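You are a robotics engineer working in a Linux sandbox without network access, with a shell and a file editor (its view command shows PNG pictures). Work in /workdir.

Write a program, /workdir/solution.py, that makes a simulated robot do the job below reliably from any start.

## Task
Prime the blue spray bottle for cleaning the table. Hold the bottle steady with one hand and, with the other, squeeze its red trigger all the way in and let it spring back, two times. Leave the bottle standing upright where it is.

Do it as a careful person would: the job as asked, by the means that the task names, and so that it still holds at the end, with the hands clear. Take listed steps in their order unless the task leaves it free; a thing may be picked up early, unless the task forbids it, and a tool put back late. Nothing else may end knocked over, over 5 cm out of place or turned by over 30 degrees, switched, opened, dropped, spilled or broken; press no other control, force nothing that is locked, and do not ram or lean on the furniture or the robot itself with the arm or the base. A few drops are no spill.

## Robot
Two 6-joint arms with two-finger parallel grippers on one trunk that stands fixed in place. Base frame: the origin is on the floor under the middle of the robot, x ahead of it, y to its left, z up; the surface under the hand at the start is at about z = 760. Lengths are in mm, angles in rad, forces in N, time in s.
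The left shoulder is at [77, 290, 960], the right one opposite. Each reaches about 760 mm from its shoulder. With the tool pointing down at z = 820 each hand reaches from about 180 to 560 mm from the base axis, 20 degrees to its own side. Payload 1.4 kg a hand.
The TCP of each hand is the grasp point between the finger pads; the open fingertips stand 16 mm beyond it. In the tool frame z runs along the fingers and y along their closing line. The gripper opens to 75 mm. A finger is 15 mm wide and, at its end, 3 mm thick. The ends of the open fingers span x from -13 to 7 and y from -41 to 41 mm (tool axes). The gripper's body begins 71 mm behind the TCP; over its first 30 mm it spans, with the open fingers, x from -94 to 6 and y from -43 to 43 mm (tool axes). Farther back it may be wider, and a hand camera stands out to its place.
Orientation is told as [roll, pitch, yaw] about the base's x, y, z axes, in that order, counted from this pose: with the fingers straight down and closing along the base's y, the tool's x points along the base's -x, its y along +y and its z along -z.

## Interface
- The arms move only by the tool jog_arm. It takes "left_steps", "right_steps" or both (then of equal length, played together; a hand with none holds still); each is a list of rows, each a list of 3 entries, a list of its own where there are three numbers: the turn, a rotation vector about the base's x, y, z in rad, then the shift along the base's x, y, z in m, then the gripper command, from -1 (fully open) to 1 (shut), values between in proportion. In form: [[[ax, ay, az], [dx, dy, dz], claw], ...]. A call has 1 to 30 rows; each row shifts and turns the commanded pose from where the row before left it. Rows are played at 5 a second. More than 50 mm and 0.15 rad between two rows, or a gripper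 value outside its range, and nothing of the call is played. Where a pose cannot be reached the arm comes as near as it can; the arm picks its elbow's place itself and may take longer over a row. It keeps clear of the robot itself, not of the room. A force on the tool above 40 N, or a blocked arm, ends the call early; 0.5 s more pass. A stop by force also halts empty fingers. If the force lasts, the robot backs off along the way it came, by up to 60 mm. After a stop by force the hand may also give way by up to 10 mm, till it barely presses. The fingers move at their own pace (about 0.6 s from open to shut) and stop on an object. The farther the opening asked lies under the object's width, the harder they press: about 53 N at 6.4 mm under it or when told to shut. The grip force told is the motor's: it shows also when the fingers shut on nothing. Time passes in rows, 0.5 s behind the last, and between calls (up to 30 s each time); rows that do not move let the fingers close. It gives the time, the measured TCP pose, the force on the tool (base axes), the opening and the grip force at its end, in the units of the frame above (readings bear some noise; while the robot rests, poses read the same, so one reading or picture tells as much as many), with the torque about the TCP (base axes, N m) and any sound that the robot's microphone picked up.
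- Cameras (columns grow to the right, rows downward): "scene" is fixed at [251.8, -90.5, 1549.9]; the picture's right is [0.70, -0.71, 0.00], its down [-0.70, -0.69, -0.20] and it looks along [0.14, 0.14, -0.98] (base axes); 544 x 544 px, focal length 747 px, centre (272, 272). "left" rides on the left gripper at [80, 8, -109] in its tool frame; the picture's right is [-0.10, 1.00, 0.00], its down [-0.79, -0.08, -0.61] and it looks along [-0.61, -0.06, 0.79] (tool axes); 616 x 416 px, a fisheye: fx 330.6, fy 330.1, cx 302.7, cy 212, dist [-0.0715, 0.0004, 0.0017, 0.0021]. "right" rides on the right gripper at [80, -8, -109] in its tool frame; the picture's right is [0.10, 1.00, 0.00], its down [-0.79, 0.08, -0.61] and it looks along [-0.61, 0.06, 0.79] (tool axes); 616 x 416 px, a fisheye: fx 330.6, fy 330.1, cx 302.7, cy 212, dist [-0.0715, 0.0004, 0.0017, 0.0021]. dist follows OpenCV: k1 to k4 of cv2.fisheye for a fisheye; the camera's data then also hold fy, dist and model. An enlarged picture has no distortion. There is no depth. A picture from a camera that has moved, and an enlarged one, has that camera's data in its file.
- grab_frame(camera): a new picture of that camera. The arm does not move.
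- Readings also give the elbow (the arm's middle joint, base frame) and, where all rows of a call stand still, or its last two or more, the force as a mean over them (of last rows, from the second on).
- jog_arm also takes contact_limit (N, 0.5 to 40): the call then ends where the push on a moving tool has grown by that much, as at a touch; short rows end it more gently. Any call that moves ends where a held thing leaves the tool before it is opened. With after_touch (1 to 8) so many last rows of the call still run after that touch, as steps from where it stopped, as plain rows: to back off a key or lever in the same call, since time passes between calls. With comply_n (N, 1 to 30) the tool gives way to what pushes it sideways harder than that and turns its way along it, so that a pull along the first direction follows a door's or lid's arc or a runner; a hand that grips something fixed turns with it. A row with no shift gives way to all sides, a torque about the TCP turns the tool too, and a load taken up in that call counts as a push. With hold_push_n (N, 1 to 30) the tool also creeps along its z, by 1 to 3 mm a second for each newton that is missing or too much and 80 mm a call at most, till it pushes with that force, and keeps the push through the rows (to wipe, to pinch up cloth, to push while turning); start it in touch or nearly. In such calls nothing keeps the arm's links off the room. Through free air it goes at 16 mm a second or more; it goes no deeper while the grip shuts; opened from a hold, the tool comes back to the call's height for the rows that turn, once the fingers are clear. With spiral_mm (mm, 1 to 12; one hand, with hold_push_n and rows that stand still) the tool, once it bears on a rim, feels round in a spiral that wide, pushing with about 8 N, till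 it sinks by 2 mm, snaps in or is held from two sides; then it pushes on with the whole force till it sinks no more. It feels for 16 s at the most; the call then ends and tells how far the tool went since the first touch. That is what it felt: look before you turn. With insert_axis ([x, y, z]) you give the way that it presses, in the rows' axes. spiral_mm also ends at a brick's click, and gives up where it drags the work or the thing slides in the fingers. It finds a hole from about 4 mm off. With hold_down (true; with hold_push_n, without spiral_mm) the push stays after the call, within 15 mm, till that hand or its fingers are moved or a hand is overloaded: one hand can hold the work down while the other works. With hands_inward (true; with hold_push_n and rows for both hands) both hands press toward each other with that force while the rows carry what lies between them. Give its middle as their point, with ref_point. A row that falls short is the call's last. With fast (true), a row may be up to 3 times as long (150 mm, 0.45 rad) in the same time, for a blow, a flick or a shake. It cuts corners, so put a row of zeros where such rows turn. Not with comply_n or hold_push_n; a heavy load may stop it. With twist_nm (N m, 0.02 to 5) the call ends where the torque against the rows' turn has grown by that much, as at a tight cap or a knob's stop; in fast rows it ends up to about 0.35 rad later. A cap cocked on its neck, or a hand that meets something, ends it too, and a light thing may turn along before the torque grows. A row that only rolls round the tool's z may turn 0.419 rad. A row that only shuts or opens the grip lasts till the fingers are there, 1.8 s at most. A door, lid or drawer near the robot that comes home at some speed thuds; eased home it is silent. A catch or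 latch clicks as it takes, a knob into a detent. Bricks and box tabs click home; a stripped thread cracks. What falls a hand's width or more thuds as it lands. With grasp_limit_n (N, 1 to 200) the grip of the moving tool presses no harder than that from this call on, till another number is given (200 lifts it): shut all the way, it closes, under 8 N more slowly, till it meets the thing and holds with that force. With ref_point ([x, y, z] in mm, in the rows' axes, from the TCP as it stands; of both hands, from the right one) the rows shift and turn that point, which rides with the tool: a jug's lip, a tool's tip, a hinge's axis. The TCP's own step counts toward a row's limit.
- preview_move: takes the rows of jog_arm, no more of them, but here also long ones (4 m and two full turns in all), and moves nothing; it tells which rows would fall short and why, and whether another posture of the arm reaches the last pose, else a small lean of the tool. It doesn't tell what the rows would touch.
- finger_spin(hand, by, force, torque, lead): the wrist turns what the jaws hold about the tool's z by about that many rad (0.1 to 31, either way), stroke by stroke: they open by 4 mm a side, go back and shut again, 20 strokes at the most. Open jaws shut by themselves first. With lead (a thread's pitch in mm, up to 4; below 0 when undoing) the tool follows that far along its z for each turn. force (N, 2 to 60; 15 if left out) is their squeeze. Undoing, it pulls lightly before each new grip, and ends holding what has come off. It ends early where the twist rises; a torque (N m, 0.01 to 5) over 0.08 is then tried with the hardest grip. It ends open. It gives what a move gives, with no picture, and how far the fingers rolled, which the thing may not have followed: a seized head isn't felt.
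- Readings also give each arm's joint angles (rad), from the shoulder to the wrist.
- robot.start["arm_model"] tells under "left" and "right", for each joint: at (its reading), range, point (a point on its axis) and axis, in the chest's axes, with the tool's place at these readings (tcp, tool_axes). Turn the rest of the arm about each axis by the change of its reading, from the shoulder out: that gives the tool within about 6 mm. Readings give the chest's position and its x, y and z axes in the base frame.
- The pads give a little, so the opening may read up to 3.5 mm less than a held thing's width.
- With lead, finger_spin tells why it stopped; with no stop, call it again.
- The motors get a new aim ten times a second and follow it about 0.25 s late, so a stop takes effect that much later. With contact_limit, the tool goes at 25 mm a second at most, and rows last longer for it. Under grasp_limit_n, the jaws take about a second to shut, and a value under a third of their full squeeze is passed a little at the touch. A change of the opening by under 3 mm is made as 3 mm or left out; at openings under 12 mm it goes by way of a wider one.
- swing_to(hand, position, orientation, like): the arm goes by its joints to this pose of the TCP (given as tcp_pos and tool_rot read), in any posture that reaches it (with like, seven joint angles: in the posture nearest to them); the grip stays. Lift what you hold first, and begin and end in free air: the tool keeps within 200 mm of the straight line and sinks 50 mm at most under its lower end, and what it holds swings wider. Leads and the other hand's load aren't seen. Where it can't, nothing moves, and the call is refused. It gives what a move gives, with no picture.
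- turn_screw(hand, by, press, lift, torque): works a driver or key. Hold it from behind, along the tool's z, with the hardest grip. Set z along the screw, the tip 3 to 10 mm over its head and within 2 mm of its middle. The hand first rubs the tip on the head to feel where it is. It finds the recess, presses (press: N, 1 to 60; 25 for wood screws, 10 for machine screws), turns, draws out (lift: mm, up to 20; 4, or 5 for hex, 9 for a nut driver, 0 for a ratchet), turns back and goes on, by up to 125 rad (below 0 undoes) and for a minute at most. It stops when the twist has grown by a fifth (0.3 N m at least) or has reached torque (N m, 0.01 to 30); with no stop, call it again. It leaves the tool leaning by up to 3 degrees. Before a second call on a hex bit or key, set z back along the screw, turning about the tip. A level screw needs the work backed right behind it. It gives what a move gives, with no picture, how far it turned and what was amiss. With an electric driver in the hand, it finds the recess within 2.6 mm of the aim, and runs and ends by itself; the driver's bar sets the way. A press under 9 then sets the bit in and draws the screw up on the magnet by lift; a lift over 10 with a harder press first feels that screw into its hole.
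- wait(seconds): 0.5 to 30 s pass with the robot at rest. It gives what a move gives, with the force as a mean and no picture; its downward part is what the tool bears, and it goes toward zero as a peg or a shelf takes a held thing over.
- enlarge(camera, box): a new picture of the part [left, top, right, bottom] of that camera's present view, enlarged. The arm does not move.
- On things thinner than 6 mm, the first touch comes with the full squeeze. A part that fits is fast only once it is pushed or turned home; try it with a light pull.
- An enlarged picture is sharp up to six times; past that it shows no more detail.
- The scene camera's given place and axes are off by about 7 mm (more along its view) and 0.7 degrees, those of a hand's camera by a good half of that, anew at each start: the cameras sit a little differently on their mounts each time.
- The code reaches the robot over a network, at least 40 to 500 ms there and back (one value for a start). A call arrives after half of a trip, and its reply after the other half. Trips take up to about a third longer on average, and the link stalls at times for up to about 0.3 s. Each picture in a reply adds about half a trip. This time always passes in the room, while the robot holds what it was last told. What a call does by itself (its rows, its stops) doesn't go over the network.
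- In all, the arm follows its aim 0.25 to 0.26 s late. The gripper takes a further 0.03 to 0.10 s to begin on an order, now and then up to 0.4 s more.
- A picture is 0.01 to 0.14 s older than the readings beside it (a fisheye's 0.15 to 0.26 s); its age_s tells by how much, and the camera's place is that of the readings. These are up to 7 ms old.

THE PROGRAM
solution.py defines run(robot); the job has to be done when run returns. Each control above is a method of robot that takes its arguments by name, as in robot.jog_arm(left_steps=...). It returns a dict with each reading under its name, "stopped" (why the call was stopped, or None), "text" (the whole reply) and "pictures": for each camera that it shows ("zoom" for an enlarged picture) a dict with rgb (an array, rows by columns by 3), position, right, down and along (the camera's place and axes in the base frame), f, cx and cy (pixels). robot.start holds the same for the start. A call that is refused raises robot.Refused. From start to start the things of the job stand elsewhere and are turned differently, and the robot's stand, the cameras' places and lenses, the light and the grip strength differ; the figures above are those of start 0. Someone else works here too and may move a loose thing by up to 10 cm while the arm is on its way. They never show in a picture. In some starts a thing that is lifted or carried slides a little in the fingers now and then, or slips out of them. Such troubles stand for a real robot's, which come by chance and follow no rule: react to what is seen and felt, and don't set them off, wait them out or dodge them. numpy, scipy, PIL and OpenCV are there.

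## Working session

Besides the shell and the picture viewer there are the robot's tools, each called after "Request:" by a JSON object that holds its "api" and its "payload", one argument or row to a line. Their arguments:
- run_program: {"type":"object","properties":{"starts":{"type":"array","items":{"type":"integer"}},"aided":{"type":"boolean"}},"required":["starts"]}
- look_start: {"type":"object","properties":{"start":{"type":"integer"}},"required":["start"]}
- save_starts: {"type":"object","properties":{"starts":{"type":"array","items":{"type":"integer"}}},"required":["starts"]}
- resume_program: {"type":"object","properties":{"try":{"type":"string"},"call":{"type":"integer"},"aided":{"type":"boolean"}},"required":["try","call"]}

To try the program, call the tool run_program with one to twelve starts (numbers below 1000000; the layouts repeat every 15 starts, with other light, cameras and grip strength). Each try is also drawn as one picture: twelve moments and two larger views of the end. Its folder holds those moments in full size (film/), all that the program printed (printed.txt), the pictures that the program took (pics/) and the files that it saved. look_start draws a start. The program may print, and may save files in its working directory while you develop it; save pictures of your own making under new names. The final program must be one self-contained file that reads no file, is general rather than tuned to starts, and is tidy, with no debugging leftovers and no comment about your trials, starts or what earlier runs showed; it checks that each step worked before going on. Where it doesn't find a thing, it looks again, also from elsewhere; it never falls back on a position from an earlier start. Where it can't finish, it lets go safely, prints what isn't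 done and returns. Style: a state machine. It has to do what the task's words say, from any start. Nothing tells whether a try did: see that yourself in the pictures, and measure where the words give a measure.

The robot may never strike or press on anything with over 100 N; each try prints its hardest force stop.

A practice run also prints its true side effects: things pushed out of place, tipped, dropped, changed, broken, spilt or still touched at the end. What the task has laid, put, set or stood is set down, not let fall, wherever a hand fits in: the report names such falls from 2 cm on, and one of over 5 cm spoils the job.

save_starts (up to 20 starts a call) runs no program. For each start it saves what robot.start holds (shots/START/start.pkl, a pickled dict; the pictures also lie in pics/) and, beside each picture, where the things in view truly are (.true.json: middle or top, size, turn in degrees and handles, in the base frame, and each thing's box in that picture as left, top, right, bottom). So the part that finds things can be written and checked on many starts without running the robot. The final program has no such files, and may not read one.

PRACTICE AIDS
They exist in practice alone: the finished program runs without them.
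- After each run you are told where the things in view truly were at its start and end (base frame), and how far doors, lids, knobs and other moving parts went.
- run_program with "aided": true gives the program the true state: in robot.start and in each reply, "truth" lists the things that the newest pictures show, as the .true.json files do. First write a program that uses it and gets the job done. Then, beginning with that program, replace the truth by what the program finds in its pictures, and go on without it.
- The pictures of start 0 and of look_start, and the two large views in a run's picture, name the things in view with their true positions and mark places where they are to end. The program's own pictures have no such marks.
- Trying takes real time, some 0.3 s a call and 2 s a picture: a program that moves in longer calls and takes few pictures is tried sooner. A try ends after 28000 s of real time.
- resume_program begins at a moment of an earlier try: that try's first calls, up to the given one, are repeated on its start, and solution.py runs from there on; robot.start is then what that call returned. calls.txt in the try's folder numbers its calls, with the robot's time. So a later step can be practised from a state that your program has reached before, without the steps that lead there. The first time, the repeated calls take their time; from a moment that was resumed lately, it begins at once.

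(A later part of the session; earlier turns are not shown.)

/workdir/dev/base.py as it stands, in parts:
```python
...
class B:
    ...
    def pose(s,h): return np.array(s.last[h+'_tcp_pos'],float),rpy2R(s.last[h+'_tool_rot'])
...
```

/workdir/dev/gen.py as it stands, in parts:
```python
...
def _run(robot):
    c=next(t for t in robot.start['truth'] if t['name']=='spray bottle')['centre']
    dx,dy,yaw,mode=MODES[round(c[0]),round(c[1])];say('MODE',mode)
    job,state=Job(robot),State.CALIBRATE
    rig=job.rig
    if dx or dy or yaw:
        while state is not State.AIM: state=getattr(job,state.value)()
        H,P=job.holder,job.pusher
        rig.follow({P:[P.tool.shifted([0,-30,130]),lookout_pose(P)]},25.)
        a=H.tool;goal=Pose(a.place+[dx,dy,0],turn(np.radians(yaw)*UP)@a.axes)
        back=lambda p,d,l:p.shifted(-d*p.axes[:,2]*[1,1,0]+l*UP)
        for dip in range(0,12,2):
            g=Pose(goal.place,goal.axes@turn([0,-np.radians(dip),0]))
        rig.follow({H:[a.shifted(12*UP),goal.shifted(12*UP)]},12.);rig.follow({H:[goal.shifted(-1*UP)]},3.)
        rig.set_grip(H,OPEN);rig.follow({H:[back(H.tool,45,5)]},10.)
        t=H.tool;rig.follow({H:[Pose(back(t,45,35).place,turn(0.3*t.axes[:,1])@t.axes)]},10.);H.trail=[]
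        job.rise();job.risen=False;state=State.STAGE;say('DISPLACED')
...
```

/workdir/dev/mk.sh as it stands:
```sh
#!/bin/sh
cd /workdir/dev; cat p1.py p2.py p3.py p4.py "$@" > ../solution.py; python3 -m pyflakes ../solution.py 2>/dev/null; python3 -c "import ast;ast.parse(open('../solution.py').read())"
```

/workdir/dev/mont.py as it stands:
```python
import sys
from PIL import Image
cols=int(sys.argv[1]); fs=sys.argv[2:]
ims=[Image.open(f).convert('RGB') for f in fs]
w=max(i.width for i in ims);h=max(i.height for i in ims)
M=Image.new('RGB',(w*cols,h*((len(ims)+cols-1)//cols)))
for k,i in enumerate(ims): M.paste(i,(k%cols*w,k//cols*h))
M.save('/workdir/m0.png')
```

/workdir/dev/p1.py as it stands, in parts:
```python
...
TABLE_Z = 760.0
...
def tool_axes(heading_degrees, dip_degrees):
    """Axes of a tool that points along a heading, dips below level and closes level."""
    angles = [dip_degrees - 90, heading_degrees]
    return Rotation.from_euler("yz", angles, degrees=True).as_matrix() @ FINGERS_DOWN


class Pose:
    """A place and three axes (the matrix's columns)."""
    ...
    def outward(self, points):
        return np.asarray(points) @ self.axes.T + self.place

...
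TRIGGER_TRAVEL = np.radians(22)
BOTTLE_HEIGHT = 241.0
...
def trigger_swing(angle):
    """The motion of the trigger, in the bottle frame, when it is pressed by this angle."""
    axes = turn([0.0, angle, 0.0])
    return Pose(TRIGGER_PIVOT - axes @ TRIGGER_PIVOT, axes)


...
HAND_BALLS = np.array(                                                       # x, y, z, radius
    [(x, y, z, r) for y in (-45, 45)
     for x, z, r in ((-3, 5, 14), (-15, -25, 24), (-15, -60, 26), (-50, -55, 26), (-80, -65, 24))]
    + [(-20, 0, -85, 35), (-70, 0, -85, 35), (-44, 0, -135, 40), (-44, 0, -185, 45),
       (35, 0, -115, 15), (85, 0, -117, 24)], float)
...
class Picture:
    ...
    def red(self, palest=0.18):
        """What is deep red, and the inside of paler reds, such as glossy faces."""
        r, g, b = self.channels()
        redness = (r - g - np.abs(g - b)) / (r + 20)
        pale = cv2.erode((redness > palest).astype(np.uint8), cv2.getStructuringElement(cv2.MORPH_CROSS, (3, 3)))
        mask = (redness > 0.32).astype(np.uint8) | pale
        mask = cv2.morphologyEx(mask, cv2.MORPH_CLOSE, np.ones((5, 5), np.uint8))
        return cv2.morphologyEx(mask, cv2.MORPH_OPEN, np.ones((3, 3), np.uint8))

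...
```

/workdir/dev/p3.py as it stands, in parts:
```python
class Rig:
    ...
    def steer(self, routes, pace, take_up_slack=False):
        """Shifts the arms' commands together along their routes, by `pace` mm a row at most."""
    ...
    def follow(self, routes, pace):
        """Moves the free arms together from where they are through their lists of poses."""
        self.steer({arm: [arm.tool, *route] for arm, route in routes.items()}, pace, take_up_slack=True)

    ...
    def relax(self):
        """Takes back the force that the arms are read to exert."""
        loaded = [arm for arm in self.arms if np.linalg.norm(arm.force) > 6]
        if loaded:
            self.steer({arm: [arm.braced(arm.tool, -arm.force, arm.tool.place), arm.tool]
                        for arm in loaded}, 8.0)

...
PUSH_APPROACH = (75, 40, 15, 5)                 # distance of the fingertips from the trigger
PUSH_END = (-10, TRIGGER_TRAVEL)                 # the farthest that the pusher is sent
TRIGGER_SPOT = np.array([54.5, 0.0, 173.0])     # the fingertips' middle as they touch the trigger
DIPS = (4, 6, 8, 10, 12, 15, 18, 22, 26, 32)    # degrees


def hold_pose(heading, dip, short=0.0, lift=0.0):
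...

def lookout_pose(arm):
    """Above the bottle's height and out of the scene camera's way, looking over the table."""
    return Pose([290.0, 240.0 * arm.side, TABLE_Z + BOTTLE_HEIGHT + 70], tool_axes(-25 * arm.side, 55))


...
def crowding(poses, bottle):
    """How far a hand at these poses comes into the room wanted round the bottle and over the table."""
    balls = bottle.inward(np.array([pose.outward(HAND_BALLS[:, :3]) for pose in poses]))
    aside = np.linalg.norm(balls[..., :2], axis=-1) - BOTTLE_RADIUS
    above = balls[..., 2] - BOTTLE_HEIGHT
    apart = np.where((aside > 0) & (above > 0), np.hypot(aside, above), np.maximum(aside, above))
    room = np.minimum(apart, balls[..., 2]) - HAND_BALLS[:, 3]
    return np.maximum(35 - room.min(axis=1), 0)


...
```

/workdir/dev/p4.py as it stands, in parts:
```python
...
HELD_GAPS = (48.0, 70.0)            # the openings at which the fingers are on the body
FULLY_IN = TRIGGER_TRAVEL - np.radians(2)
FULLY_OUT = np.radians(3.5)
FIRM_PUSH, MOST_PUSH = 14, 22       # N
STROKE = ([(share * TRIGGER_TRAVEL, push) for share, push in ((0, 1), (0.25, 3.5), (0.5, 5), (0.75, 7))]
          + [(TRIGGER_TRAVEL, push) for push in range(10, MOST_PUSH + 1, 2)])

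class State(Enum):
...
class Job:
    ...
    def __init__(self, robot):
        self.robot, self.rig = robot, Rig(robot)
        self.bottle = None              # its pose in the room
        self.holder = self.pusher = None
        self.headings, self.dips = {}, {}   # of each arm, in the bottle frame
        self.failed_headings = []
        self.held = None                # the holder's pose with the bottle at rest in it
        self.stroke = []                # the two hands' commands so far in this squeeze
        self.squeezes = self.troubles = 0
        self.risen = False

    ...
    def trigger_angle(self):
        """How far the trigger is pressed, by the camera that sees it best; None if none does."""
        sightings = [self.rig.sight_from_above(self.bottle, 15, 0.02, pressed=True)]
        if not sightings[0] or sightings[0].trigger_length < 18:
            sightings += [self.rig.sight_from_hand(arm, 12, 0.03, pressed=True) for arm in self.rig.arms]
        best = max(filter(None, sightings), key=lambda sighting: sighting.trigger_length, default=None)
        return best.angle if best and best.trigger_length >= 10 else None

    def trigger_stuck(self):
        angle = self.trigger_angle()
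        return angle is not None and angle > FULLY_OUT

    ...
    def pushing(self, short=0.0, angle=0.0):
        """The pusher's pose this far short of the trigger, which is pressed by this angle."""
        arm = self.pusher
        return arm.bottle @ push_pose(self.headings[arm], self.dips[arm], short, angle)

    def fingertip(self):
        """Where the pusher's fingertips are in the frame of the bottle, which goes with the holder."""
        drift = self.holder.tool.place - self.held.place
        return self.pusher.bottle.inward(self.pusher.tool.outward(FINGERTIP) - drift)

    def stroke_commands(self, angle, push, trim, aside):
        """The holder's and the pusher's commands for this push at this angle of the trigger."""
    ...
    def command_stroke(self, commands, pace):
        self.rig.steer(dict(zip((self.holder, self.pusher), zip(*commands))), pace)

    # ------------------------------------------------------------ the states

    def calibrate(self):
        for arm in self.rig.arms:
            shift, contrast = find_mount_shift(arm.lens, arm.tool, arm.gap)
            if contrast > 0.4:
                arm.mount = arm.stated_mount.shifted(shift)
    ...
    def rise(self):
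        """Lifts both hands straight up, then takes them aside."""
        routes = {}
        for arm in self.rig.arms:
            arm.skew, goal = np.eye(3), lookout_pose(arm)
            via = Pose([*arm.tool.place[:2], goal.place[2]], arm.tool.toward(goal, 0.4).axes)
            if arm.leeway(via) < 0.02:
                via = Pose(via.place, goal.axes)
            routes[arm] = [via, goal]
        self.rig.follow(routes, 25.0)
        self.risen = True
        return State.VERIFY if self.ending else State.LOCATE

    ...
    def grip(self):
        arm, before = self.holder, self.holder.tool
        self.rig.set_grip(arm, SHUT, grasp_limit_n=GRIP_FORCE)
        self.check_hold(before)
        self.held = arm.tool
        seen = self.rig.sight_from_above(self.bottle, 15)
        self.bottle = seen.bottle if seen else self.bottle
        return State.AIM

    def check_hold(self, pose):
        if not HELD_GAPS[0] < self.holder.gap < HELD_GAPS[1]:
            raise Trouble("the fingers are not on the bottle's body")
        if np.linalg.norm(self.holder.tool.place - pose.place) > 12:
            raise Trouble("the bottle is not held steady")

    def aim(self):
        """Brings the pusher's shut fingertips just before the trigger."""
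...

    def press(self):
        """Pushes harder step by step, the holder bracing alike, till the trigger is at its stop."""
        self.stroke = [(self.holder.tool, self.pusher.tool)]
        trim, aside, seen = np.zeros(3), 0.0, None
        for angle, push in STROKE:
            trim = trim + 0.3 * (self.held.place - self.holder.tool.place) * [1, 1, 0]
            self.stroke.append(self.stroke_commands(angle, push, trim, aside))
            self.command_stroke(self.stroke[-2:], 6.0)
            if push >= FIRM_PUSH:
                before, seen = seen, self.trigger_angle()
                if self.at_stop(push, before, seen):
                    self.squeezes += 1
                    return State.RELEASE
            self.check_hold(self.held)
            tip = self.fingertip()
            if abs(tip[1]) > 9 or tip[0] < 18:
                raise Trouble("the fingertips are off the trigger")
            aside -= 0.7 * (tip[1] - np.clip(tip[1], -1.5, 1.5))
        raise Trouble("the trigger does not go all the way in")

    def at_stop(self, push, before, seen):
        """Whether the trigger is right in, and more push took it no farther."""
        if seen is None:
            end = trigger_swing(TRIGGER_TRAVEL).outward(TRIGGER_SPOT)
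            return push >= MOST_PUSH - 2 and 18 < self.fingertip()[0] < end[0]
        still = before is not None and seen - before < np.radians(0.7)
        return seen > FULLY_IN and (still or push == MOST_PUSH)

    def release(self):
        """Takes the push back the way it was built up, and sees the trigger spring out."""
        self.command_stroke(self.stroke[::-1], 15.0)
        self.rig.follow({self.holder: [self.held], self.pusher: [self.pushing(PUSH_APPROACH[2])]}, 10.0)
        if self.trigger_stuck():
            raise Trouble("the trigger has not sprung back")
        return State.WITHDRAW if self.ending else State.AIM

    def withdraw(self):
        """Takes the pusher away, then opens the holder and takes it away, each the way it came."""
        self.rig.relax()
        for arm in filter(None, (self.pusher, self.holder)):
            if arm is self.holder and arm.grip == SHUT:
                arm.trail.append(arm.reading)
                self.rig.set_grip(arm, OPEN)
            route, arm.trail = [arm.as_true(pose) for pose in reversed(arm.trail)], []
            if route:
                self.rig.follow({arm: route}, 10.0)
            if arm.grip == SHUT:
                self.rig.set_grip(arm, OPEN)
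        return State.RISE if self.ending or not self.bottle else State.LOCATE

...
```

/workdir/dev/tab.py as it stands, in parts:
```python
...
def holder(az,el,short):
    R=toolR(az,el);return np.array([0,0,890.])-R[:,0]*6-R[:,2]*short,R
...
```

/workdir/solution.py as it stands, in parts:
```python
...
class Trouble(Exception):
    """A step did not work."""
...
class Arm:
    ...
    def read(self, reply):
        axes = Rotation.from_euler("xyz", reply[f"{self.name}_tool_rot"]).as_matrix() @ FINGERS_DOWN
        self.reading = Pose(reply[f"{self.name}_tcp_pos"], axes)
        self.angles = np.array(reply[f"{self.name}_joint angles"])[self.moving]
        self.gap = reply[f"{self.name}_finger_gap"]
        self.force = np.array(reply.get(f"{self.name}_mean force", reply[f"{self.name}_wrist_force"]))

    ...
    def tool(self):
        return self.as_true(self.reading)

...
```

```bash
cd /workdir/dev; mkdir -p bak; cp p?.py bak/; python3 - <<'E'
import re
def sub(f,a,b):
    s=open(f).read(); assert s.count(a)==1,(f,a,s.count(a)); open(f,'w').write(s.replace(a,b))

sub('p1.py','''        pale = cv2.erode((redness > palest).astype(np.uint8), cv2.getStructuringElement(cv2.MORPH_CROSS, (3, 3)))
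        mask = (redness > 0.32).astype(np.uint8) | pale
''','''        cross = cv2.getStructuringElement(cv2.MORPH_CROSS, (3, 3))
        mask = (redness > 0.32).astype(np.uint8) | cv2.erode((redness > palest).astype(np.uint8), cross)
''')
sub('p3.py','PUSH_END = (-10, TRIGGER_TRAVEL)                 # the','PUSH_END = (-10, TRIGGER_TRAVEL)                # the')
sub('p3.py','''DIPS = (4, 6, 8, 10, 12, 15, 18, 22, 26, 32)    # degrees
''','''DIPS = (4, 6, 8, 10, 12, 15, 18, 22, 26, 32)    # degrees
LOOKOUTS = ((25, 35), (45, 25), (10, 25))       # degrees inward and of dip, one pair after another
''')
sub('p3.py','''def lookout_pose(arm):
    """Above the bottle's height and out of the scene camera's way, looking over the table."""
    return Pose([290.0, 240.0 * arm.side, TABLE_Z + BOTTLE_HEIGHT + 70], tool_axes(-25 * arm.side, 55))
''','''def lookout_pose(arm, attempt):
    """Above the bottle's height and out of the scene camera's way, looking over the table."""
    inward, dip = LOOKOUTS[attempt % len(LOOKOUTS)]
    place = [310.0, 240.0 * arm.side, TABLE_Z + BOTTLE_HEIGHT + 90]
    return Pose(place, tool_axes(-inward * arm.side, dip))
''')
sub('p3.py','''    apart = np.where((aside > 0) & (above > 0), np.hypot(aside, above), np.maximum(aside, above))
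    room = np.minimum(apart, balls[..., 2]) - HAND_BALLS[:, 3]
''','''    distance = np.where((aside > 0) & (above > 0), np.hypot(aside, above), np.maximum(aside, above))
    room = np.minimum(distance, balls[..., 2]) - HAND_BALLS[:, 3]
''')
sub('p4.py','''FIRM_PUSH, MOST_PUSH = 14, 22       # N
STROKE''','''FIRM_PUSH, MOST_PUSH = 14, 22       # N
# The steps of a squeeze: the trigger's angle and the push in N.
STROKE''')
sub('p4.py','''        self.bottle = None              # its pose in the room
        self.holder = self.pusher = None
        self.headings, self.dips = {}, {}   # of each arm, in the bottle frame
        self.failed_headings = []
        self.held = None                # the holder's pose with the bottle at rest in it
        self.stroke = []                # the two hands' commands so far in this squeeze
''','''        self.bottle = None                  # its pose in the room
        self.holder = self.pusher = None
        self.headings, self.dips = {}, {}   # of each arm, in the bottle frame
        self.failed_headings = []
        self.held = None                    # the holder's pose with the bottle at rest in it
        self.stroke = []                    # the two hands' commands so far in this squeeze
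''')
sub('p4.py','''np.eye(3), lookout_pose(arm)''','''np.eye(3), lookout_pose(arm, self.troubles)''')
sub('p4.py','''        self.check_hold(before)
        self.held = arm.tool
''','''        if not self.holds(before):
            raise Trouble("the fingers have not closed on the bottle's body")
        self.held = arm.tool
''')
sub('p4.py','''    def check_hold(self, pose):
        if not HELD_GAPS[0] < self.holder.gap < HELD_GAPS[1]:
            raise Trouble("the fingers are not on the bottle's body")
        if np.linalg.norm(self.holder.tool.place - pose.place) > 12:
            raise Trouble("the bottle is not held steady")

''','')
sub('p4.py','''    def fingertip(self):
''','''    def holds(self, pose):
        """Whether the holder has the bottle's body in its fingers and is still near this pose."""
        steady = np.linalg.norm(self.holder.tool.place - pose.place) < 12
        return steady and HELD_GAPS[0] < self.holder.gap < HELD_GAPS[1]

    def fingertip(self):
''')
sub('p4.py','''        self.rig.steer(dict(zip((self.holder, self.pusher), zip(*commands))), pace)
''','''        self.rig.steer(dict(zip((self.holder, self.pusher), zip(*commands))), pace)

    def ease_off(self):
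        """Takes the push back the way it was built up, and the fingertips off the trigger."""
        self.command_stroke(self.stroke[::-1], 15.0)
        self.stroke = []
        self.rig.follow({self.holder: [self.held], self.pusher: [self.pushing(PUSH_APPROACH[2])]}, 10.0)
''')
s=open('p4.py').read()
a=s.index('    def press(self):'); b=s.index('        for arm in filter(None, (self.pusher, self.holder)):')
s=s[:a]+'''    def press(self):
        """Pushes harder step by step, the holder bracing alike, till the trigger goes no farther."""
        self.stroke = [(self.holder.tool, self.pusher.tool)]
        trim, aside, before, seen = np.zeros(3), 0.0, None, None
        for angle, push in STROKE:
            trim = trim + 0.3 * (self.held.place - self.holder.tool.place) * [1, 1, 0]
            self.stroke.append(self.stroke_commands(angle, push, trim, aside))
            self.command_stroke(self.stroke[-2:], 6.0)
            tip = self.fingertip()
            astray = abs(tip[1]) > 9 or tip[0] < 18 or not self.holds(self.held)
            if astray or push >= FIRM_PUSH:
                before, seen = seen, self.trigger_angle()
            if astray or (before and seen and FULLY_IN < seen < before + np.radians(0.7)):
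                break
            aside -= 0.7 * (tip[1] - np.clip(tip[1], -1.5, 1.5))
        felt_in = not astray and tip[0] < trigger_swing(TRIGGER_TRAVEL).outward(TRIGGER_SPOT)[0]
        if not (felt_in if seen is None else seen > FULLY_IN):
            self.ease_off()
            raise Trouble("the trigger did not go all the way in")
        self.squeezes += 1
        return State.RELEASE

    def release(self):
        """Lets the trigger go and sees it spring out."""
        self.ease_off()
        if self.trigger_stuck():
            raise Trouble("the trigger has not sprung back")
        if not self.holds(self.held):
            raise Trouble("the bottle is no longer held")
        return State.WITHDRAW if self.ending else State.AIM

    def withdraw(self):
        """Takes the pusher away, then opens the holder and takes it away, each the way it came."""
        if self.stroke:
            self.stroke = []
            self.rig.relax()
'''+s[b:]
open('p4.py','w').write(s)
sub('gen.py','lookout_pose(P)','lookout_pose(P,0)')
E
grep -n "def _run\|^run\|^_run" gen.py; tail -5 gen.py; cd ..; sh dev/mk.sh dbg.py gen.py; cat dev/sumr.sh; sed -n '/^def lookout/,/^def least/p' solution.py
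```

```text
5:def _run(robot):
            return pr()
        job.press=f
    while state is not State.DONE:
        try: state=getattr(job,state.value)()
        except (Trouble,robot.Refused) as trouble: state=job.after_trouble(state,trouble)
#!/bin/sh
for d in "$@"; do echo "== $d $(grep -m1 '^PRESS' $d/trace.txt | cut -c1-90) | $(tail -1 $d/printed.txt | cut -c1-20)"; grep -E 'TROUBLE|out of reach|fall short|stopped' $d/trace.txt | cut -c1-200 | uniq -c | head -8
awk '/TIP/{t=$0} /see scene/{s=$0} /^RELEASE/{print t; print s}' $d/trace.txt | sed -E 's/.*see scene.*(ang=[^ ]*) (m=[^ ]*) (n=[^ ]*)( bottle=([^r]*) rigger.*\]\/([-0-9.]*))?/        \1 \2 \3 true \6 \5/' | cut -c1-150 | paste - -
echo "   worst match: $(grep -o '#[0-9]* see [a-z]* .*m=[0-9.]*' $d/trace.txt | sed -E 's/#([0-9]*) see ([a-z]*) .*m=(.*)/\3 \2 \1/' | sort -r | awk '!s[$3]++' | sort | head -3 | tr '\n' ' ')"; done
def lookout_pose(arm, attempt):
    """Above the bottle's height and out of the scene camera's way, looking over the table."""
    inward, dip = LOOKOUTS[attempt % len(LOOKOUTS)]
    place = [310.0, 240.0 * arm.side, TABLE_Z + BOTTLE_HEIGHT + 90]
    return Pose(place, tool_axes(-inward * arm.side, dip))


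def least_dip(arm, pose_of, heading, offsets, leeway):
```

```bash
cd /workdir; python3 - <<'E'
s=open('dev/gen.py').read()
a=s.index('MODES=');b=s.index('def _run')
s=s[:a]+"MODES={(426,50):(90,0,-15,'hands'),(431,0):(0,0,0,'presstrouble'),(413,0):(0,0,0,'offtrigger')}\n"+s[b:]
s=s.replace("MODES[round(c[0]),round(c[1])]","MODES.get((round(c[0]),round(c[1])),(0,0,0,'nosceneatall'))")
open('dev/gen.py','w').write(s)
E
sh dev/mk.sh dbg.py gen.py
```

```text
(no output)
```

Request:
{"api": "run_program", "payload": {
  "starts": [90,91,93,97,99,100,101,103],
  "aided": true
}}

```text
start 90: the program ran to its end; ended at 104 s after 79 calls; force stops 0; side effects: none; picture: runs/016_start90/film.png
truly, at the start (base frame, mm): spray bottle middle [450.0, 5.0, 848.0], turned 90.0 degrees; trigger middle [450.0, -35.0, 951.0], turned to -0.0 degrees (shut 0.0, open 22.0); nozzle middle [450.0, -42.0, 990.0], turned to 0.0 degrees (shut 0.0, open 90.0); spray head middle [450.0, 7.0, 885.0], turned 90.0 degrees; microfibre cloth middle [628.0, -201.0, 775.0], its own corners [[572.0, -138.0, 768.0], [569.0, -147.0, 774.0], [561.0, -149.0, 780.0], [577.0, -137.0, 785.0]], 28% lying open
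truly, at the end (base frame, mm): spray bottle middle [447.0, 7.0, 848.0], turned 97.0 degrees; trigger middle [452.0, -33.0, 951.0], turned to -0.0 degrees (shut 0.0, open 22.0); nozzle middle [453.0, -39.0, 990.0], turned to 0.0 degrees (shut 0.0, open 90.0); spray head middle [447.0, 10.0, 885.0], turned 97.0 degrees; tall wardrobe door middle [402.0, 606.0, 1021.0], turned to 0.0 degrees (shut 0.0, open 100.0)
truly, parts that move: trigger turns from 0 (shut) to 22 (open) degrees: -0 at the start, -0 to 22 on the way, -0 at the end; nozzle turns from 0 (shut) to 90 (open) degrees: 0 at the start, 0 to 0 on the way, 0 at the end; tall wardrobe door turns from 0 (shut) to 100 (open) degrees: 0 at the start, 0 to 0 on the way, 0 at the end
Done: the trigger was squeezed 2 times and the bottle stands upright.

start 91: the program ran to its end; ended at 127 s after 75 calls; force stops 0; side effects: none; picture: runs/016_start91/film.png
truly, at the start (base frame, mm): spray bottle middle [500.0, 198.0, 848.0], turned 90.0 degrees; trigger middle [500.0, 158.0, 951.0], turned to -0.0 degrees (shut 0.0, open 22.0); spray head middle [500.0, 200.0, 885.0], turned 90.0 degrees; nozzle middle [500.0, 151.0, 990.0], turned to 0.0 degrees (shut 0.0, open 90.0); tall wardrobe door middle [452.0, 606.0, 1021.0], turned to 0.0 degrees (shut 0.0, open 100.0)
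truly, at the end (base frame, mm): spray bottle middle [499.0, 195.0, 848.0], turned 88.0 degrees; trigger middle [497.0, 155.0, 951.0], turned to -0.0 degrees (shut 0.0, open 22.0); spray head middle [499.0, 198.0, 885.0], turned 88.0 degrees; nozzle middle [497.0, 149.0, 990.0], turned to 0.0 degrees (shut 0.0, open 90.0); tall wardrobe door middle [452.0, 606.0, 1021.0], turned to 0.0 degrees (shut 0.0, open 100.0)
truly, parts that move: trigger turns from 0 (shut) to 22 (open) degrees: -0 at the start, -0 to 22 on the way, -0 at the end; nozzle turns from 0 (shut) to 90 (open) degrees: 0 at the start, 0 to 0 on the way, 0 at the end; tall wardrobe door turns from 0 (shut) to 100 (open) degrees: 0 at the start, 0 to 0 on the way, 0 at the end
Done: the trigger was squeezed 2 times and the bottle stands upright.

start 93: the program ran to its end; ended at 138 s after 106 calls; force stops 0; side effects: none; picture: runs/016_start93/film.png
truly, at the start (base frame, mm): spray bottle middle [431.0, 0.0, 848.0], turned 90.0 degrees; trigger middle [431.0, -40.0, 951.0], turned to -0.0 degrees (shut 0.0, open 22.0); spray head middle [431.0, 2.0, 885.0], turned 90.0 degrees; nozzle middle [431.0, -47.0, 990.0], turned to 0.0 degrees (shut 0.0, open 90.0); microfibre cloth middle [678.0, -251.0, 775.0], its own corners [[622.0, -188.0, 768.0], [619.0, -197.0, 774.0], [611.0, -199.0, 780.0], [627.0, -187.0, 785.0]], 28% lying open
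truly, at the end (base frame, mm): spray bottle middle [433.0, -3.0, 848.0], turned 89.0 degrees; trigger middle [432.0, -43.0, 951.0], turned to -0.0 degrees (shut 0.0, open 22.0); nozzle middle [432.0, -49.0, 990.0], turned to 0.0 degrees (shut 0.0, open 90.0); spray head middle [433.0, 0.0, 885.0], turned 89.0 degrees; tall wardrobe door middle [452.0, 556.0, 1021.0], turned to 0.0 degrees (shut 0.0, open 100.0)
truly, parts that move: trigger turns from 0 (shut) to 22 (open) degrees: -0 at the start, -0 to 22 on the way, -0 at the end; nozzle turns from 0 (shut) to 90 (open) degrees: 0 at the start, 0 to 0 on the way, 0 at the end; tall wardrobe door turns from 0 (shut) to 100 (open) degrees: 0 at the start, 0 to 0 on the way, 0 at the end
press: the trigger did not go all the way in
Done: the trigger was squeezed 2 times and the bottle stands upright.

start 97: the program ran to its end; ended at 132 s after 89 calls; force stops 0; side effects: spray bottle was pushed out of place; picture: runs/016_start97/film.png
truly, at the start (base frame, mm): spray bottle middle [426.0, 50.0, 848.0], turned 90.0 degrees; trigger middle [426.0, 10.0, 951.0], turned to -0.0 degrees (shut 0.0, open 22.0); nozzle middle [426.0, 3.0, 990.0], turned to 0.0 degrees (shut 0.0, open 90.0); spray head middle [426.0, 52.0, 885.0], turned 90.0 degrees; microfibre cloth middle [678.0, -201.0, 775.0], its own corners [[622.0, -138.0, 768.0], [619.0, -147.0, 774.0], [611.0, -149.0, 780.0], [627.0, -137.0, 785.0]], 28% lying open; tray middle [713.0, -235.0, 772.0], turned -90.0 degrees; tall wardrobe door middle [452.0, 606.0, 1021.0], turned to 0.0 degrees (shut 0.0, open 100.0)
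truly, at the end (base frame, mm): spray bottle middle [512.0, 40.0, 848.0], turned 73.0 degrees; trigger middle [500.0, 1.0, 951.0], turned to -0.0 degrees (shut 0.0, open 22.0); spray head middle [513.0, 42.0, 885.0], turned 73.0 degrees; nozzle middle [498.0, -5.0, 990.0], turned to 0.0 degrees (shut 0.0, open 90.0); tall wardrobe door middle [452.0, 606.0, 1021.0], turned to 0.0 degrees (shut 0.0, open 100.0)
truly, parts that move: trigger turns from 0 (shut) to 22 (open) degrees: -0 at the start, -0 to 22 on the way, -0 at the end; nozzle turns from 0 (shut) to 90 (open) degrees: 0 at the start, 0 to 0 on the way, 0 at the end; tall wardrobe door turns from 0 (shut) to 100 (open) degrees: 0 at the start, 0 to 0 on the way, 0 at the end
Done: the trigger was squeezed 2 times and the bottle stands upright.

start 99: the program ran to its end; ended at 133 s after 86 calls; force stops 0; side effects: none; picture: runs/016_start99/film.png
truly, at the start (base frame, mm): spray bottle middle [610.0, 0.0, 848.0], turned 90.0 degrees; trigger middle [610.0, -40.0, 951.0], turned to -0.0 degrees (shut 0.0, open 22.0); nozzle middle [610.0, -47.0, 990.0], turned to 0.0 degrees (shut 0.0, open 90.0); spray head middle [610.0, 2.0, 885.0], turned 90.0 degrees; microfibre cloth middle [678.0, -251.0, 775.0], its own corners [[622.0, -188.0, 768.0], [619.0, -197.0, 774.0], [611.0, -199.0, 780.0], [627.0, -187.0, 785.0]], 28% lying open; tall wardrobe door middle [452.0, 556.0, 1021.0], turned to 0.0 degrees (shut 0.0, open 100.0)
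truly, at the end (base frame, mm): spray bottle middle [611.0, 0.0, 848.0], turned 89.0 degrees; trigger middle [611.0, -41.0, 951.0], turned to -0.0 degrees (shut 0.0, open 22.0); tall wardrobe door middle [452.0, 556.0, 1021.0], turned to 0.0 degrees (shut 0.0, open 100.0); nozzle middle [610.0, -47.0, 990.0], turned to 0.0 degrees (shut 0.0, open 90.0); spray head middle [611.0, 2.0, 885.0], turned 89.0 degrees
truly, parts that move: trigger turns from 0 (shut) to 22 (open) degrees: -0 at the start, -0 to 22 on the way, -0 at the end; nozzle turns from 0 (shut) to 90 (open) degrees: 0 at the start, 0 to 0 on the way, 0 at the end; tall wardrobe door turns from 0 (shut) to 100 (open) degrees: 0 at the start, 0 to 0 on the way, 0 at the end
Done: the trigger was squeezed 2 times and the bottle stands upright.

start 100: the program ran to its end; ended at 40 s after 32 calls; force stops 0; side effects: none; picture: runs/016_start100/film.png
truly, at the start (base frame, mm): spray bottle middle [347.0, -50.0, 848.0], turned 90.0 degrees; trigger middle [347.0, -90.0, 951.0], turned to -0.0 degrees (shut 0.0, open 22.0); spray head middle [347.0, -48.0, 885.0], turned 90.0 degrees; nozzle middle [347.0, -97.0, 990.0], turned to 0.0 degrees (shut 0.0, open 90.0); microfibre cloth middle [678.0, -301.0, 775.0], its own corners [[622.0, -238.0, 768.0], [619.0, -247.0, 774.0], [611.0, -249.0, 780.0], [627.0, -237.0, 785.0]], 28% lying open
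truly, at the end (base frame, mm): spray bottle middle [347.0, -50.0, 848.0], turned 90.0 degrees; trigger middle [347.0, -90.0, 951.0], turned to -0.0 degrees (shut 0.0, open 22.0); nozzle middle [347.0, -97.0, 990.0], turned to 0.0 degrees (shut 0.0, open 90.0); spray head middle [347.0, -48.0, 885.0], turned 90.0 degrees; tall wardrobe door middle [452.0, 506.0, 1021.0], turned to 0.0 degrees (shut 0.0, open 100.0)
truly, parts that move: trigger turns from 0 (shut) to 22 (open) degrees: -0 at the start, -0 to -0 on the way, -0 at the end; nozzle turns from 0 (shut) to 90 (open) degrees: 0 at the start, 0 to 0 on the way, 0 at the end; tall wardrobe door turns from 0 (shut) to 100 (open) degrees: 0 at the start, 0 to 0 on the way, 0 at the end
locate: no camera sees the bottle
locate: no camera sees the bottle
locate: no camera sees the bottle
locate: no camera sees the bottle
locate: no camera sees the bottle
locate: no camera sees the bottle
Not done: the trigger was squeezed 0 of 2 times.

start 101: the program ran to its end; ended at 191 s after 107 calls; force stops 0; side effects: none; picture: runs/016_start101/film.png
truly, at the start (base frame, mm): spray bottle middle [413.0, 0.0, 848.0], turned 90.0 degrees; trigger middle [413.0, -40.0, 951.0], turned to -0.0 degrees (shut 0.0, open 22.0); nozzle middle [413.0, -47.0, 990.0], turned to 0.0 degrees (shut 0.0, open 90.0); spray head middle [413.0, 2.0, 885.0], turned 90.0 degrees; microfibre cloth middle [728.0, -251.0, 775.0], its own corners [[672.0, -188.0, 768.0], [669.0, -197.0, 774.0], [661.0, -199.0, 780.0], [677.0, -188.0, 785.0]], 28% lying open; tall wardrobe door middle [502.0, 556.0, 1021.0], turned to 0.0 degrees (shut 0.0, open 100.0)
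truly, at the end (base frame, mm): spray bottle middle [410.0, 6.0, 848.0], turned 85.0 degrees; trigger middle [406.0, -35.0, 951.0], turned to -0.0 degrees (shut 0.0, open 22.0); nozzle middle [405.0, -41.0, 990.0], turned to 0.0 degrees (shut 0.0, open 90.0); spray head middle [410.0, 8.0, 885.0], turned 85.0 degrees; tall wardrobe door middle [502.0, 556.0, 1021.0], turned to 0.0 degrees (shut 0.0, open 100.0)
truly, parts that move: trigger turns from 0 (shut) to 22 (open) degrees: -0 at the start, -0 to 22 on the way, -0 at the end; nozzle turns from 0 (shut) to 90 (open) degrees: 0 at the start, 0 to 0 on the way, 0 at the end; tall wardrobe door turns from 0 (shut) to 100 (open) degrees: 0 at the start, 0 to 0 on the way, 0 at the end
press: the trigger did not go all the way in
Done: the trigger was squeezed 2 times and the bottle stands upright.

start 103: the program ran to its end; ended at 142 s after 86 calls; force stops 0; side effects: none; picture: runs/016_start103/film.png
truly, at the start (base frame, mm): spray bottle middle [500.0, 57.0, 848.0], turned 90.0 degrees; trigger middle [500.0, 17.0, 951.0], turned to -0.0 degrees (shut 0.0, open 22.0); nozzle middle [500.0, 10.0, 990.0], turned to 0.0 degrees (shut 0.0, open 90.0); spray head middle [500.0, 59.0, 885.0], turned 90.0 degrees; tall wardrobe door middle [452.0, 506.0, 1021.0], turned to 0.0 degrees (shut 0.0, open 100.0); microfibre cloth middle [678.0, -301.0, 775.0], its own corners [[622.0, -238.0, 768.0], [619.0, -247.0, 774.0], [611.0, -249.0, 780.0], [627.0, -237.0, 785.0]], 28% lying open; tray middle [713.0, -335.0, 772.0], turned -90.0 degrees
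truly, at the end (base frame, mm): spray bottle middle [501.0, 56.0, 848.0], turned 90.0 degrees; trigger middle [500.0, 16.0, 951.0], turned to -0.0 degrees (shut 0.0, open 22.0); spray head middle [501.0, 58.0, 885.0], turned 90.0 degrees; tall wardrobe door middle [452.0, 506.0, 1021.0], turned to 0.0 degrees (shut 0.0, open 100.0); nozzle middle [500.0, 9.0, 990.0], turned to 0.0 degrees (shut 0.0, open 90.0)
truly, parts that move: trigger turns from 0 (shut) to 22 (open) degrees: -0 at the start, -0 to 22 on the way, -0 at the end; nozzle turns from 0 (shut) to 90 (open) degrees: 0 at the start, 0 to 0 on the way, 0 at the end; tall wardrobe door turns from 0 (shut) to 100 (open) degrees: 0 at the start, 0 to 0 on the way, 0 at the end
locate: no camera sees the bottle
Done: the trigger was squeezed 2 times and the bottle stands upright.
```

```bash
cd /workdir; grep -v "at \[" runs/016_start100/trace.txt | cut -c1-140 | head -50; ls runs/016_start100/pics/*.png | tr '\n' ' '; python3 dev/mont.py 2 $(ls runs/016_start100/pics/*_{left,right}.png | sort | sed -n 3,8p); for s in 93 101; do grep -B8 TROUBLE runs/016_start$s/trace.txt | cut -c1-200; done
```

```text
MODE nosceneatall
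CALIBRATE t=0 [] [] [0. 0. 0.] [0. 0. 0.]
LOCATE t=0 [] [] [0. 0. 0.] [0. 0. 0.]
RISE t=0 [] [] [0. 0. 0.] [0. 0. 0.]
LOCATE t=5.7 [] [] [0. 0. 0.] [0. 0. 0.]
   #5 see left d=[ 15.4 -15.3  -4. ] rot=[21.8 -6.1  4.3] ang=0.0 m=0.23 n=/14 
   #5 see left d=[10.7 -6.3 -0.2] rot=[20.  -6.6  2.9] ang=0.0 m=0.24 n=/15 
   #5 see left d=[11.4 -8.9 -4.7] rot=[28.9 -3.5  1.3] ang=0.0 m=0.29 n=/16 
TROUBLE State.LOCATE no camera sees the bottle
WITHDRAW t=5.7 [] [] [0. 0. 0.] [0. 0. 0.]
RISE t=5.7 [] [] [0. 0. 0.] [0. 0. 0.]
LOCATE t=11.6 [] [] [0. 0. 0.] [0. 0. 0.]
   #10 see left d=[  8.1 -55.2 -19.4] rot=[ 7.1 -9.5  0.9] ang=0.0 m=0.10 n=/4 
   #10 see left d=[  9.8 -64.2 -19.7] rot=[ 8.  -5.9 16.2] ang=0.0 m=0.20 n=/14 
   #10 see left d=[ 12.1 -73.5 -23.3] rot=[ 8.9 -8.1 10.8] ang=0.0 m=0.22 n=/9 
TROUBLE State.LOCATE no camera sees the bottle
WITHDRAW t=11.6 [] [] [0. 0. 0.] [0. 0. 0.]
RISE t=11.6 [] [] [0. 0. 0.] [0. 0. 0.]
LOCATE t=17.4 [] [] [0. 0. 0.] [0. 0. 0.]
   #15 see left d=[ 16.4 -63.9 -26.3] rot=[ 17.3   6.7 -16.8] ang=0.0 m=0.23 n=/16 
   #15 see left d=[ 15.3 -52.8 -22.7] rot=[ 16.3   5.  -12.4] ang=0.0 m=0.22 n=/17 
   #15 see left d=[ 29.  -77.4 -29. ] rot=[22.9  7.7 -9.6] ang=0.0 m=0.18 n=/11 
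TROUBLE State.LOCATE no camera sees the bottle
WITHDRAW t=17.4 [] [] [0. 0. 0.] [0. 0. 0.]
RISE t=17.4 [] [] [0. 0. 0.] [0. 0. 0.]
LOCATE t=22.5 [] [] [0. 0. 0.] [0. 0. 0.]
   #20 see left d=[ 15.8 -18.   -3.1] rot=[22.1 -6.1  4.3] ang=0.0 m=0.25 n=/15 
   #20 see left d=[ 12.  -10.7  -2.6] rot=[29.3 -3.6  2. ] ang=0.0 m=0.30 n=/18 
   #20 see left d=[ 15.1 -17.4  -3.1] rot=[22.1 -5.9  3.6] ang=0.0 m=0.26 n=/16 
TROUBLE State.LOCATE no camera sees the bottle
WITHDRAW t=22.5 [] [] [0. 0. 0.] [0. 0. 0.]
RISE t=22.5 [] [] [0. 0. 0.] [0. 0. 0.]
LOCATE t=27.9 [] [] [0. 0. 0.] [0. 0. 0.]
   #25 see left d=[ 16.  -24.2 -17.3] rot=[26.  -5.7 10.2] ang=0.0 m=0.22 n=/18 
   #25 see left d=[  5.1 -41.2 -26.7] rot=[14.2  1.1 -6.3] ang=0.0 m=0.19 n=/19 
   #25 see left d=[ 14.2 -68.4 -34.5] rot=[24.6  2.6 -5.5] ang=0.0 m=0.20 n=/19 
TROUBLE State.LOCATE no camera sees the bottle
WITHDRAW t=27.9 [] [] [0. 0. 0.] [0. 0. 0.]
RISE t=27.9 [] [] [0. 0. 0.] [0. 0. 0.]
LOCATE t=33.7 [] [] [0. 0. 0.] [0. 0. 0.]
   #30 see left d=[ 10.4 -40.3 -19.7] rot=[ 13.9   3.3 -12.9] ang=0.0 m=0.22 n=/16 
   #30 see left d=[ 17.  -54.8 -23.4] rot=[ 16.5   5.1 -12.4] ang=0.0 m=0.26 n=/19 
   #30 see left d=[ 32.9 -83.8 -30.9] rot=[23.1  7.9 -9.2] ang=0.0 m=0.23 n=/12 
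TROUBLE State.LOCATE no camera sees the bottle
WITHDRAW t=33.7 [] [] [0. 0. 0.] [0. 0. 0.]
RISE t=33.7 [] [] [0. 0. 0.] [0. 0. 0.]
VERIFY t=40.0 [] [] [0. 0. 0.] [0. 0. 0.]
runs/016_start100/pics/000_left.png runs/016_start100/pics/000_right.png runs/016_start100/pics/000_scene.png runs/016_start100/pics/001_scene.png runs/016_start100/pics/003_scene.png runs/016_start100/pics/004_left.png runs/016_start100/pics/005_zoom.png runs/016_start100/pics/006_right.png runs/016_start100/pics/009_scene.png runs/016_start100/pics/010_left.png runs/016_start100/pics/011_zoom.png runs/016_start100/pics/012_right.png runs/016_start100/pics/015_scene.png runs/016_start100/pics/016_left.png runs/016_start100/pics/017_zoom.png runs/016_start100/pics/018_right.png runs/016_start100/pics/020_scene.png runs/016_start100/pics/021_left.png runs/016_start100/pics/022_zoom.png runs/016_start100/pics/023_right.png runs/016_start100/pics/026_scene.png runs/016_start100/pics/027_left.png runs/016_start100/pics/028_zoom.png runs/016_start100/pics/029_right.png runs/016_start100/pics/032_scene.png runs/016_start100/pics/033_left.png runs/016_start100/pics/034_zoom.png runs/016_start100/pics/035_right.png    #32 TIP [ 56.1  -2.2 170.7] HOLD [-1.3 -1.8 -0.9  0.2  0.  -0.4] F [-0.7 -2.2  2.6] [-0.5  1.   2.4] 58.2
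   #33 TIP [ 52.   -2.4 169.4] HOLD [-1.6 -2.2 -0.7  0.1 -0.  -0.5] F [-1.6 -4.7  2. ] [0.1 1.8 2.3] 58.2
   #34 TIP [ 47.8  -2.7 168.1] HOLD [-1.7 -2.5 -0.8  0.1 -0.  -0.5] F [-2.8 -5.4  3.8] [0.3 3.  1. ] 58.2
   #35 TIP [ 42.1  -3.  166.9] HOLD [-1.8 -2.5 -0.7  0.1  0.  -0.7] F [-1.9 -6.7  3.3] [-0.9  4.1  1.9] 58.3
   #36 see scene d=[ 0.6  0.6 -0.5] rot=[ 0. -0.  0.] ang=13.1 m=0.98 n=/29 bottle=[432.0, -2.0, 848.0]/87.0/0 rigger=[431.0, -36.0, 950.0]/12.8
   #37 TIP [ 58.4  -0.8 167.1] HOLD [ 1.6  2.2  0.   0.1 -0.   0.5] F [ 1.8  1.8 -2. ] [-0.2 -0.1  1.7] 58.2
   #38 t=45.9 left at [427.2  -1.  883.5] err [ 0.1 -0.1 -0.1] [ 0.1 -0.   0.1] F [-0.5  1.7  2.8] gap 58.2
   #38 t=45.9 right at [416.7 -93.7 943.1] err [ 1.7 -1.   0.4] [0.1 0.2 0. ] F [ 3.6  1.3 -2.7] gap 0.0
TROUBLE State.PRESS the trigger did not go all the way in
   #37 see left d=[-5.  -9.7 -0.3] rot=[-1.4 -1.3 -1.1] ang=-1.3 m=0.65 n=/14 
   #37 see left d=[ -2.4 -11.5   2.7] rot=[-2.2  0.6  0.3] ang=10.2 m=0.49 n=/0 
   #38 see right d=[ 7.  -6.   0.9] rot=[-0.1  0.7 -1.2] ang=0.7 m=0.76 n=/28 
   #38 see right d=[ 6.5 -7.5  0.1] rot=[-0.2  0.8 -1.2] ang=1.2 m=0.75 n=/28 
   #38 see right d=[ 7.1 -5.7  1. ] rot=[ 0.   0.6 -1.2] ang=0.5 m=0.77 n=/28 
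   #39 TIP [ 57.1  -0.2 174. ] HOLD [-0.9 -5.3  0.3 -0.2  0.1 -1.2] F [ 2.3  1.5 -2.5] [ 0.3 -0.9 -0.4] 58.2
   #40 t=70.3 left at [411.3   0.1 879.5] err [0.5 0.1 0.5] [-0.2 -0.1  0.3] F [ 1.8 -3.7 -4. ] gap 58.2
   #40 t=70.3 right at [382.8 -87.6 948.9] err [ 0.5 -1.7  0.3] [ 0.2 -0.   0. ] F [ 2.9  2.3 -1.5] gap 0.0
TROUBLE State.PRESS the trigger did not go all the way in
```

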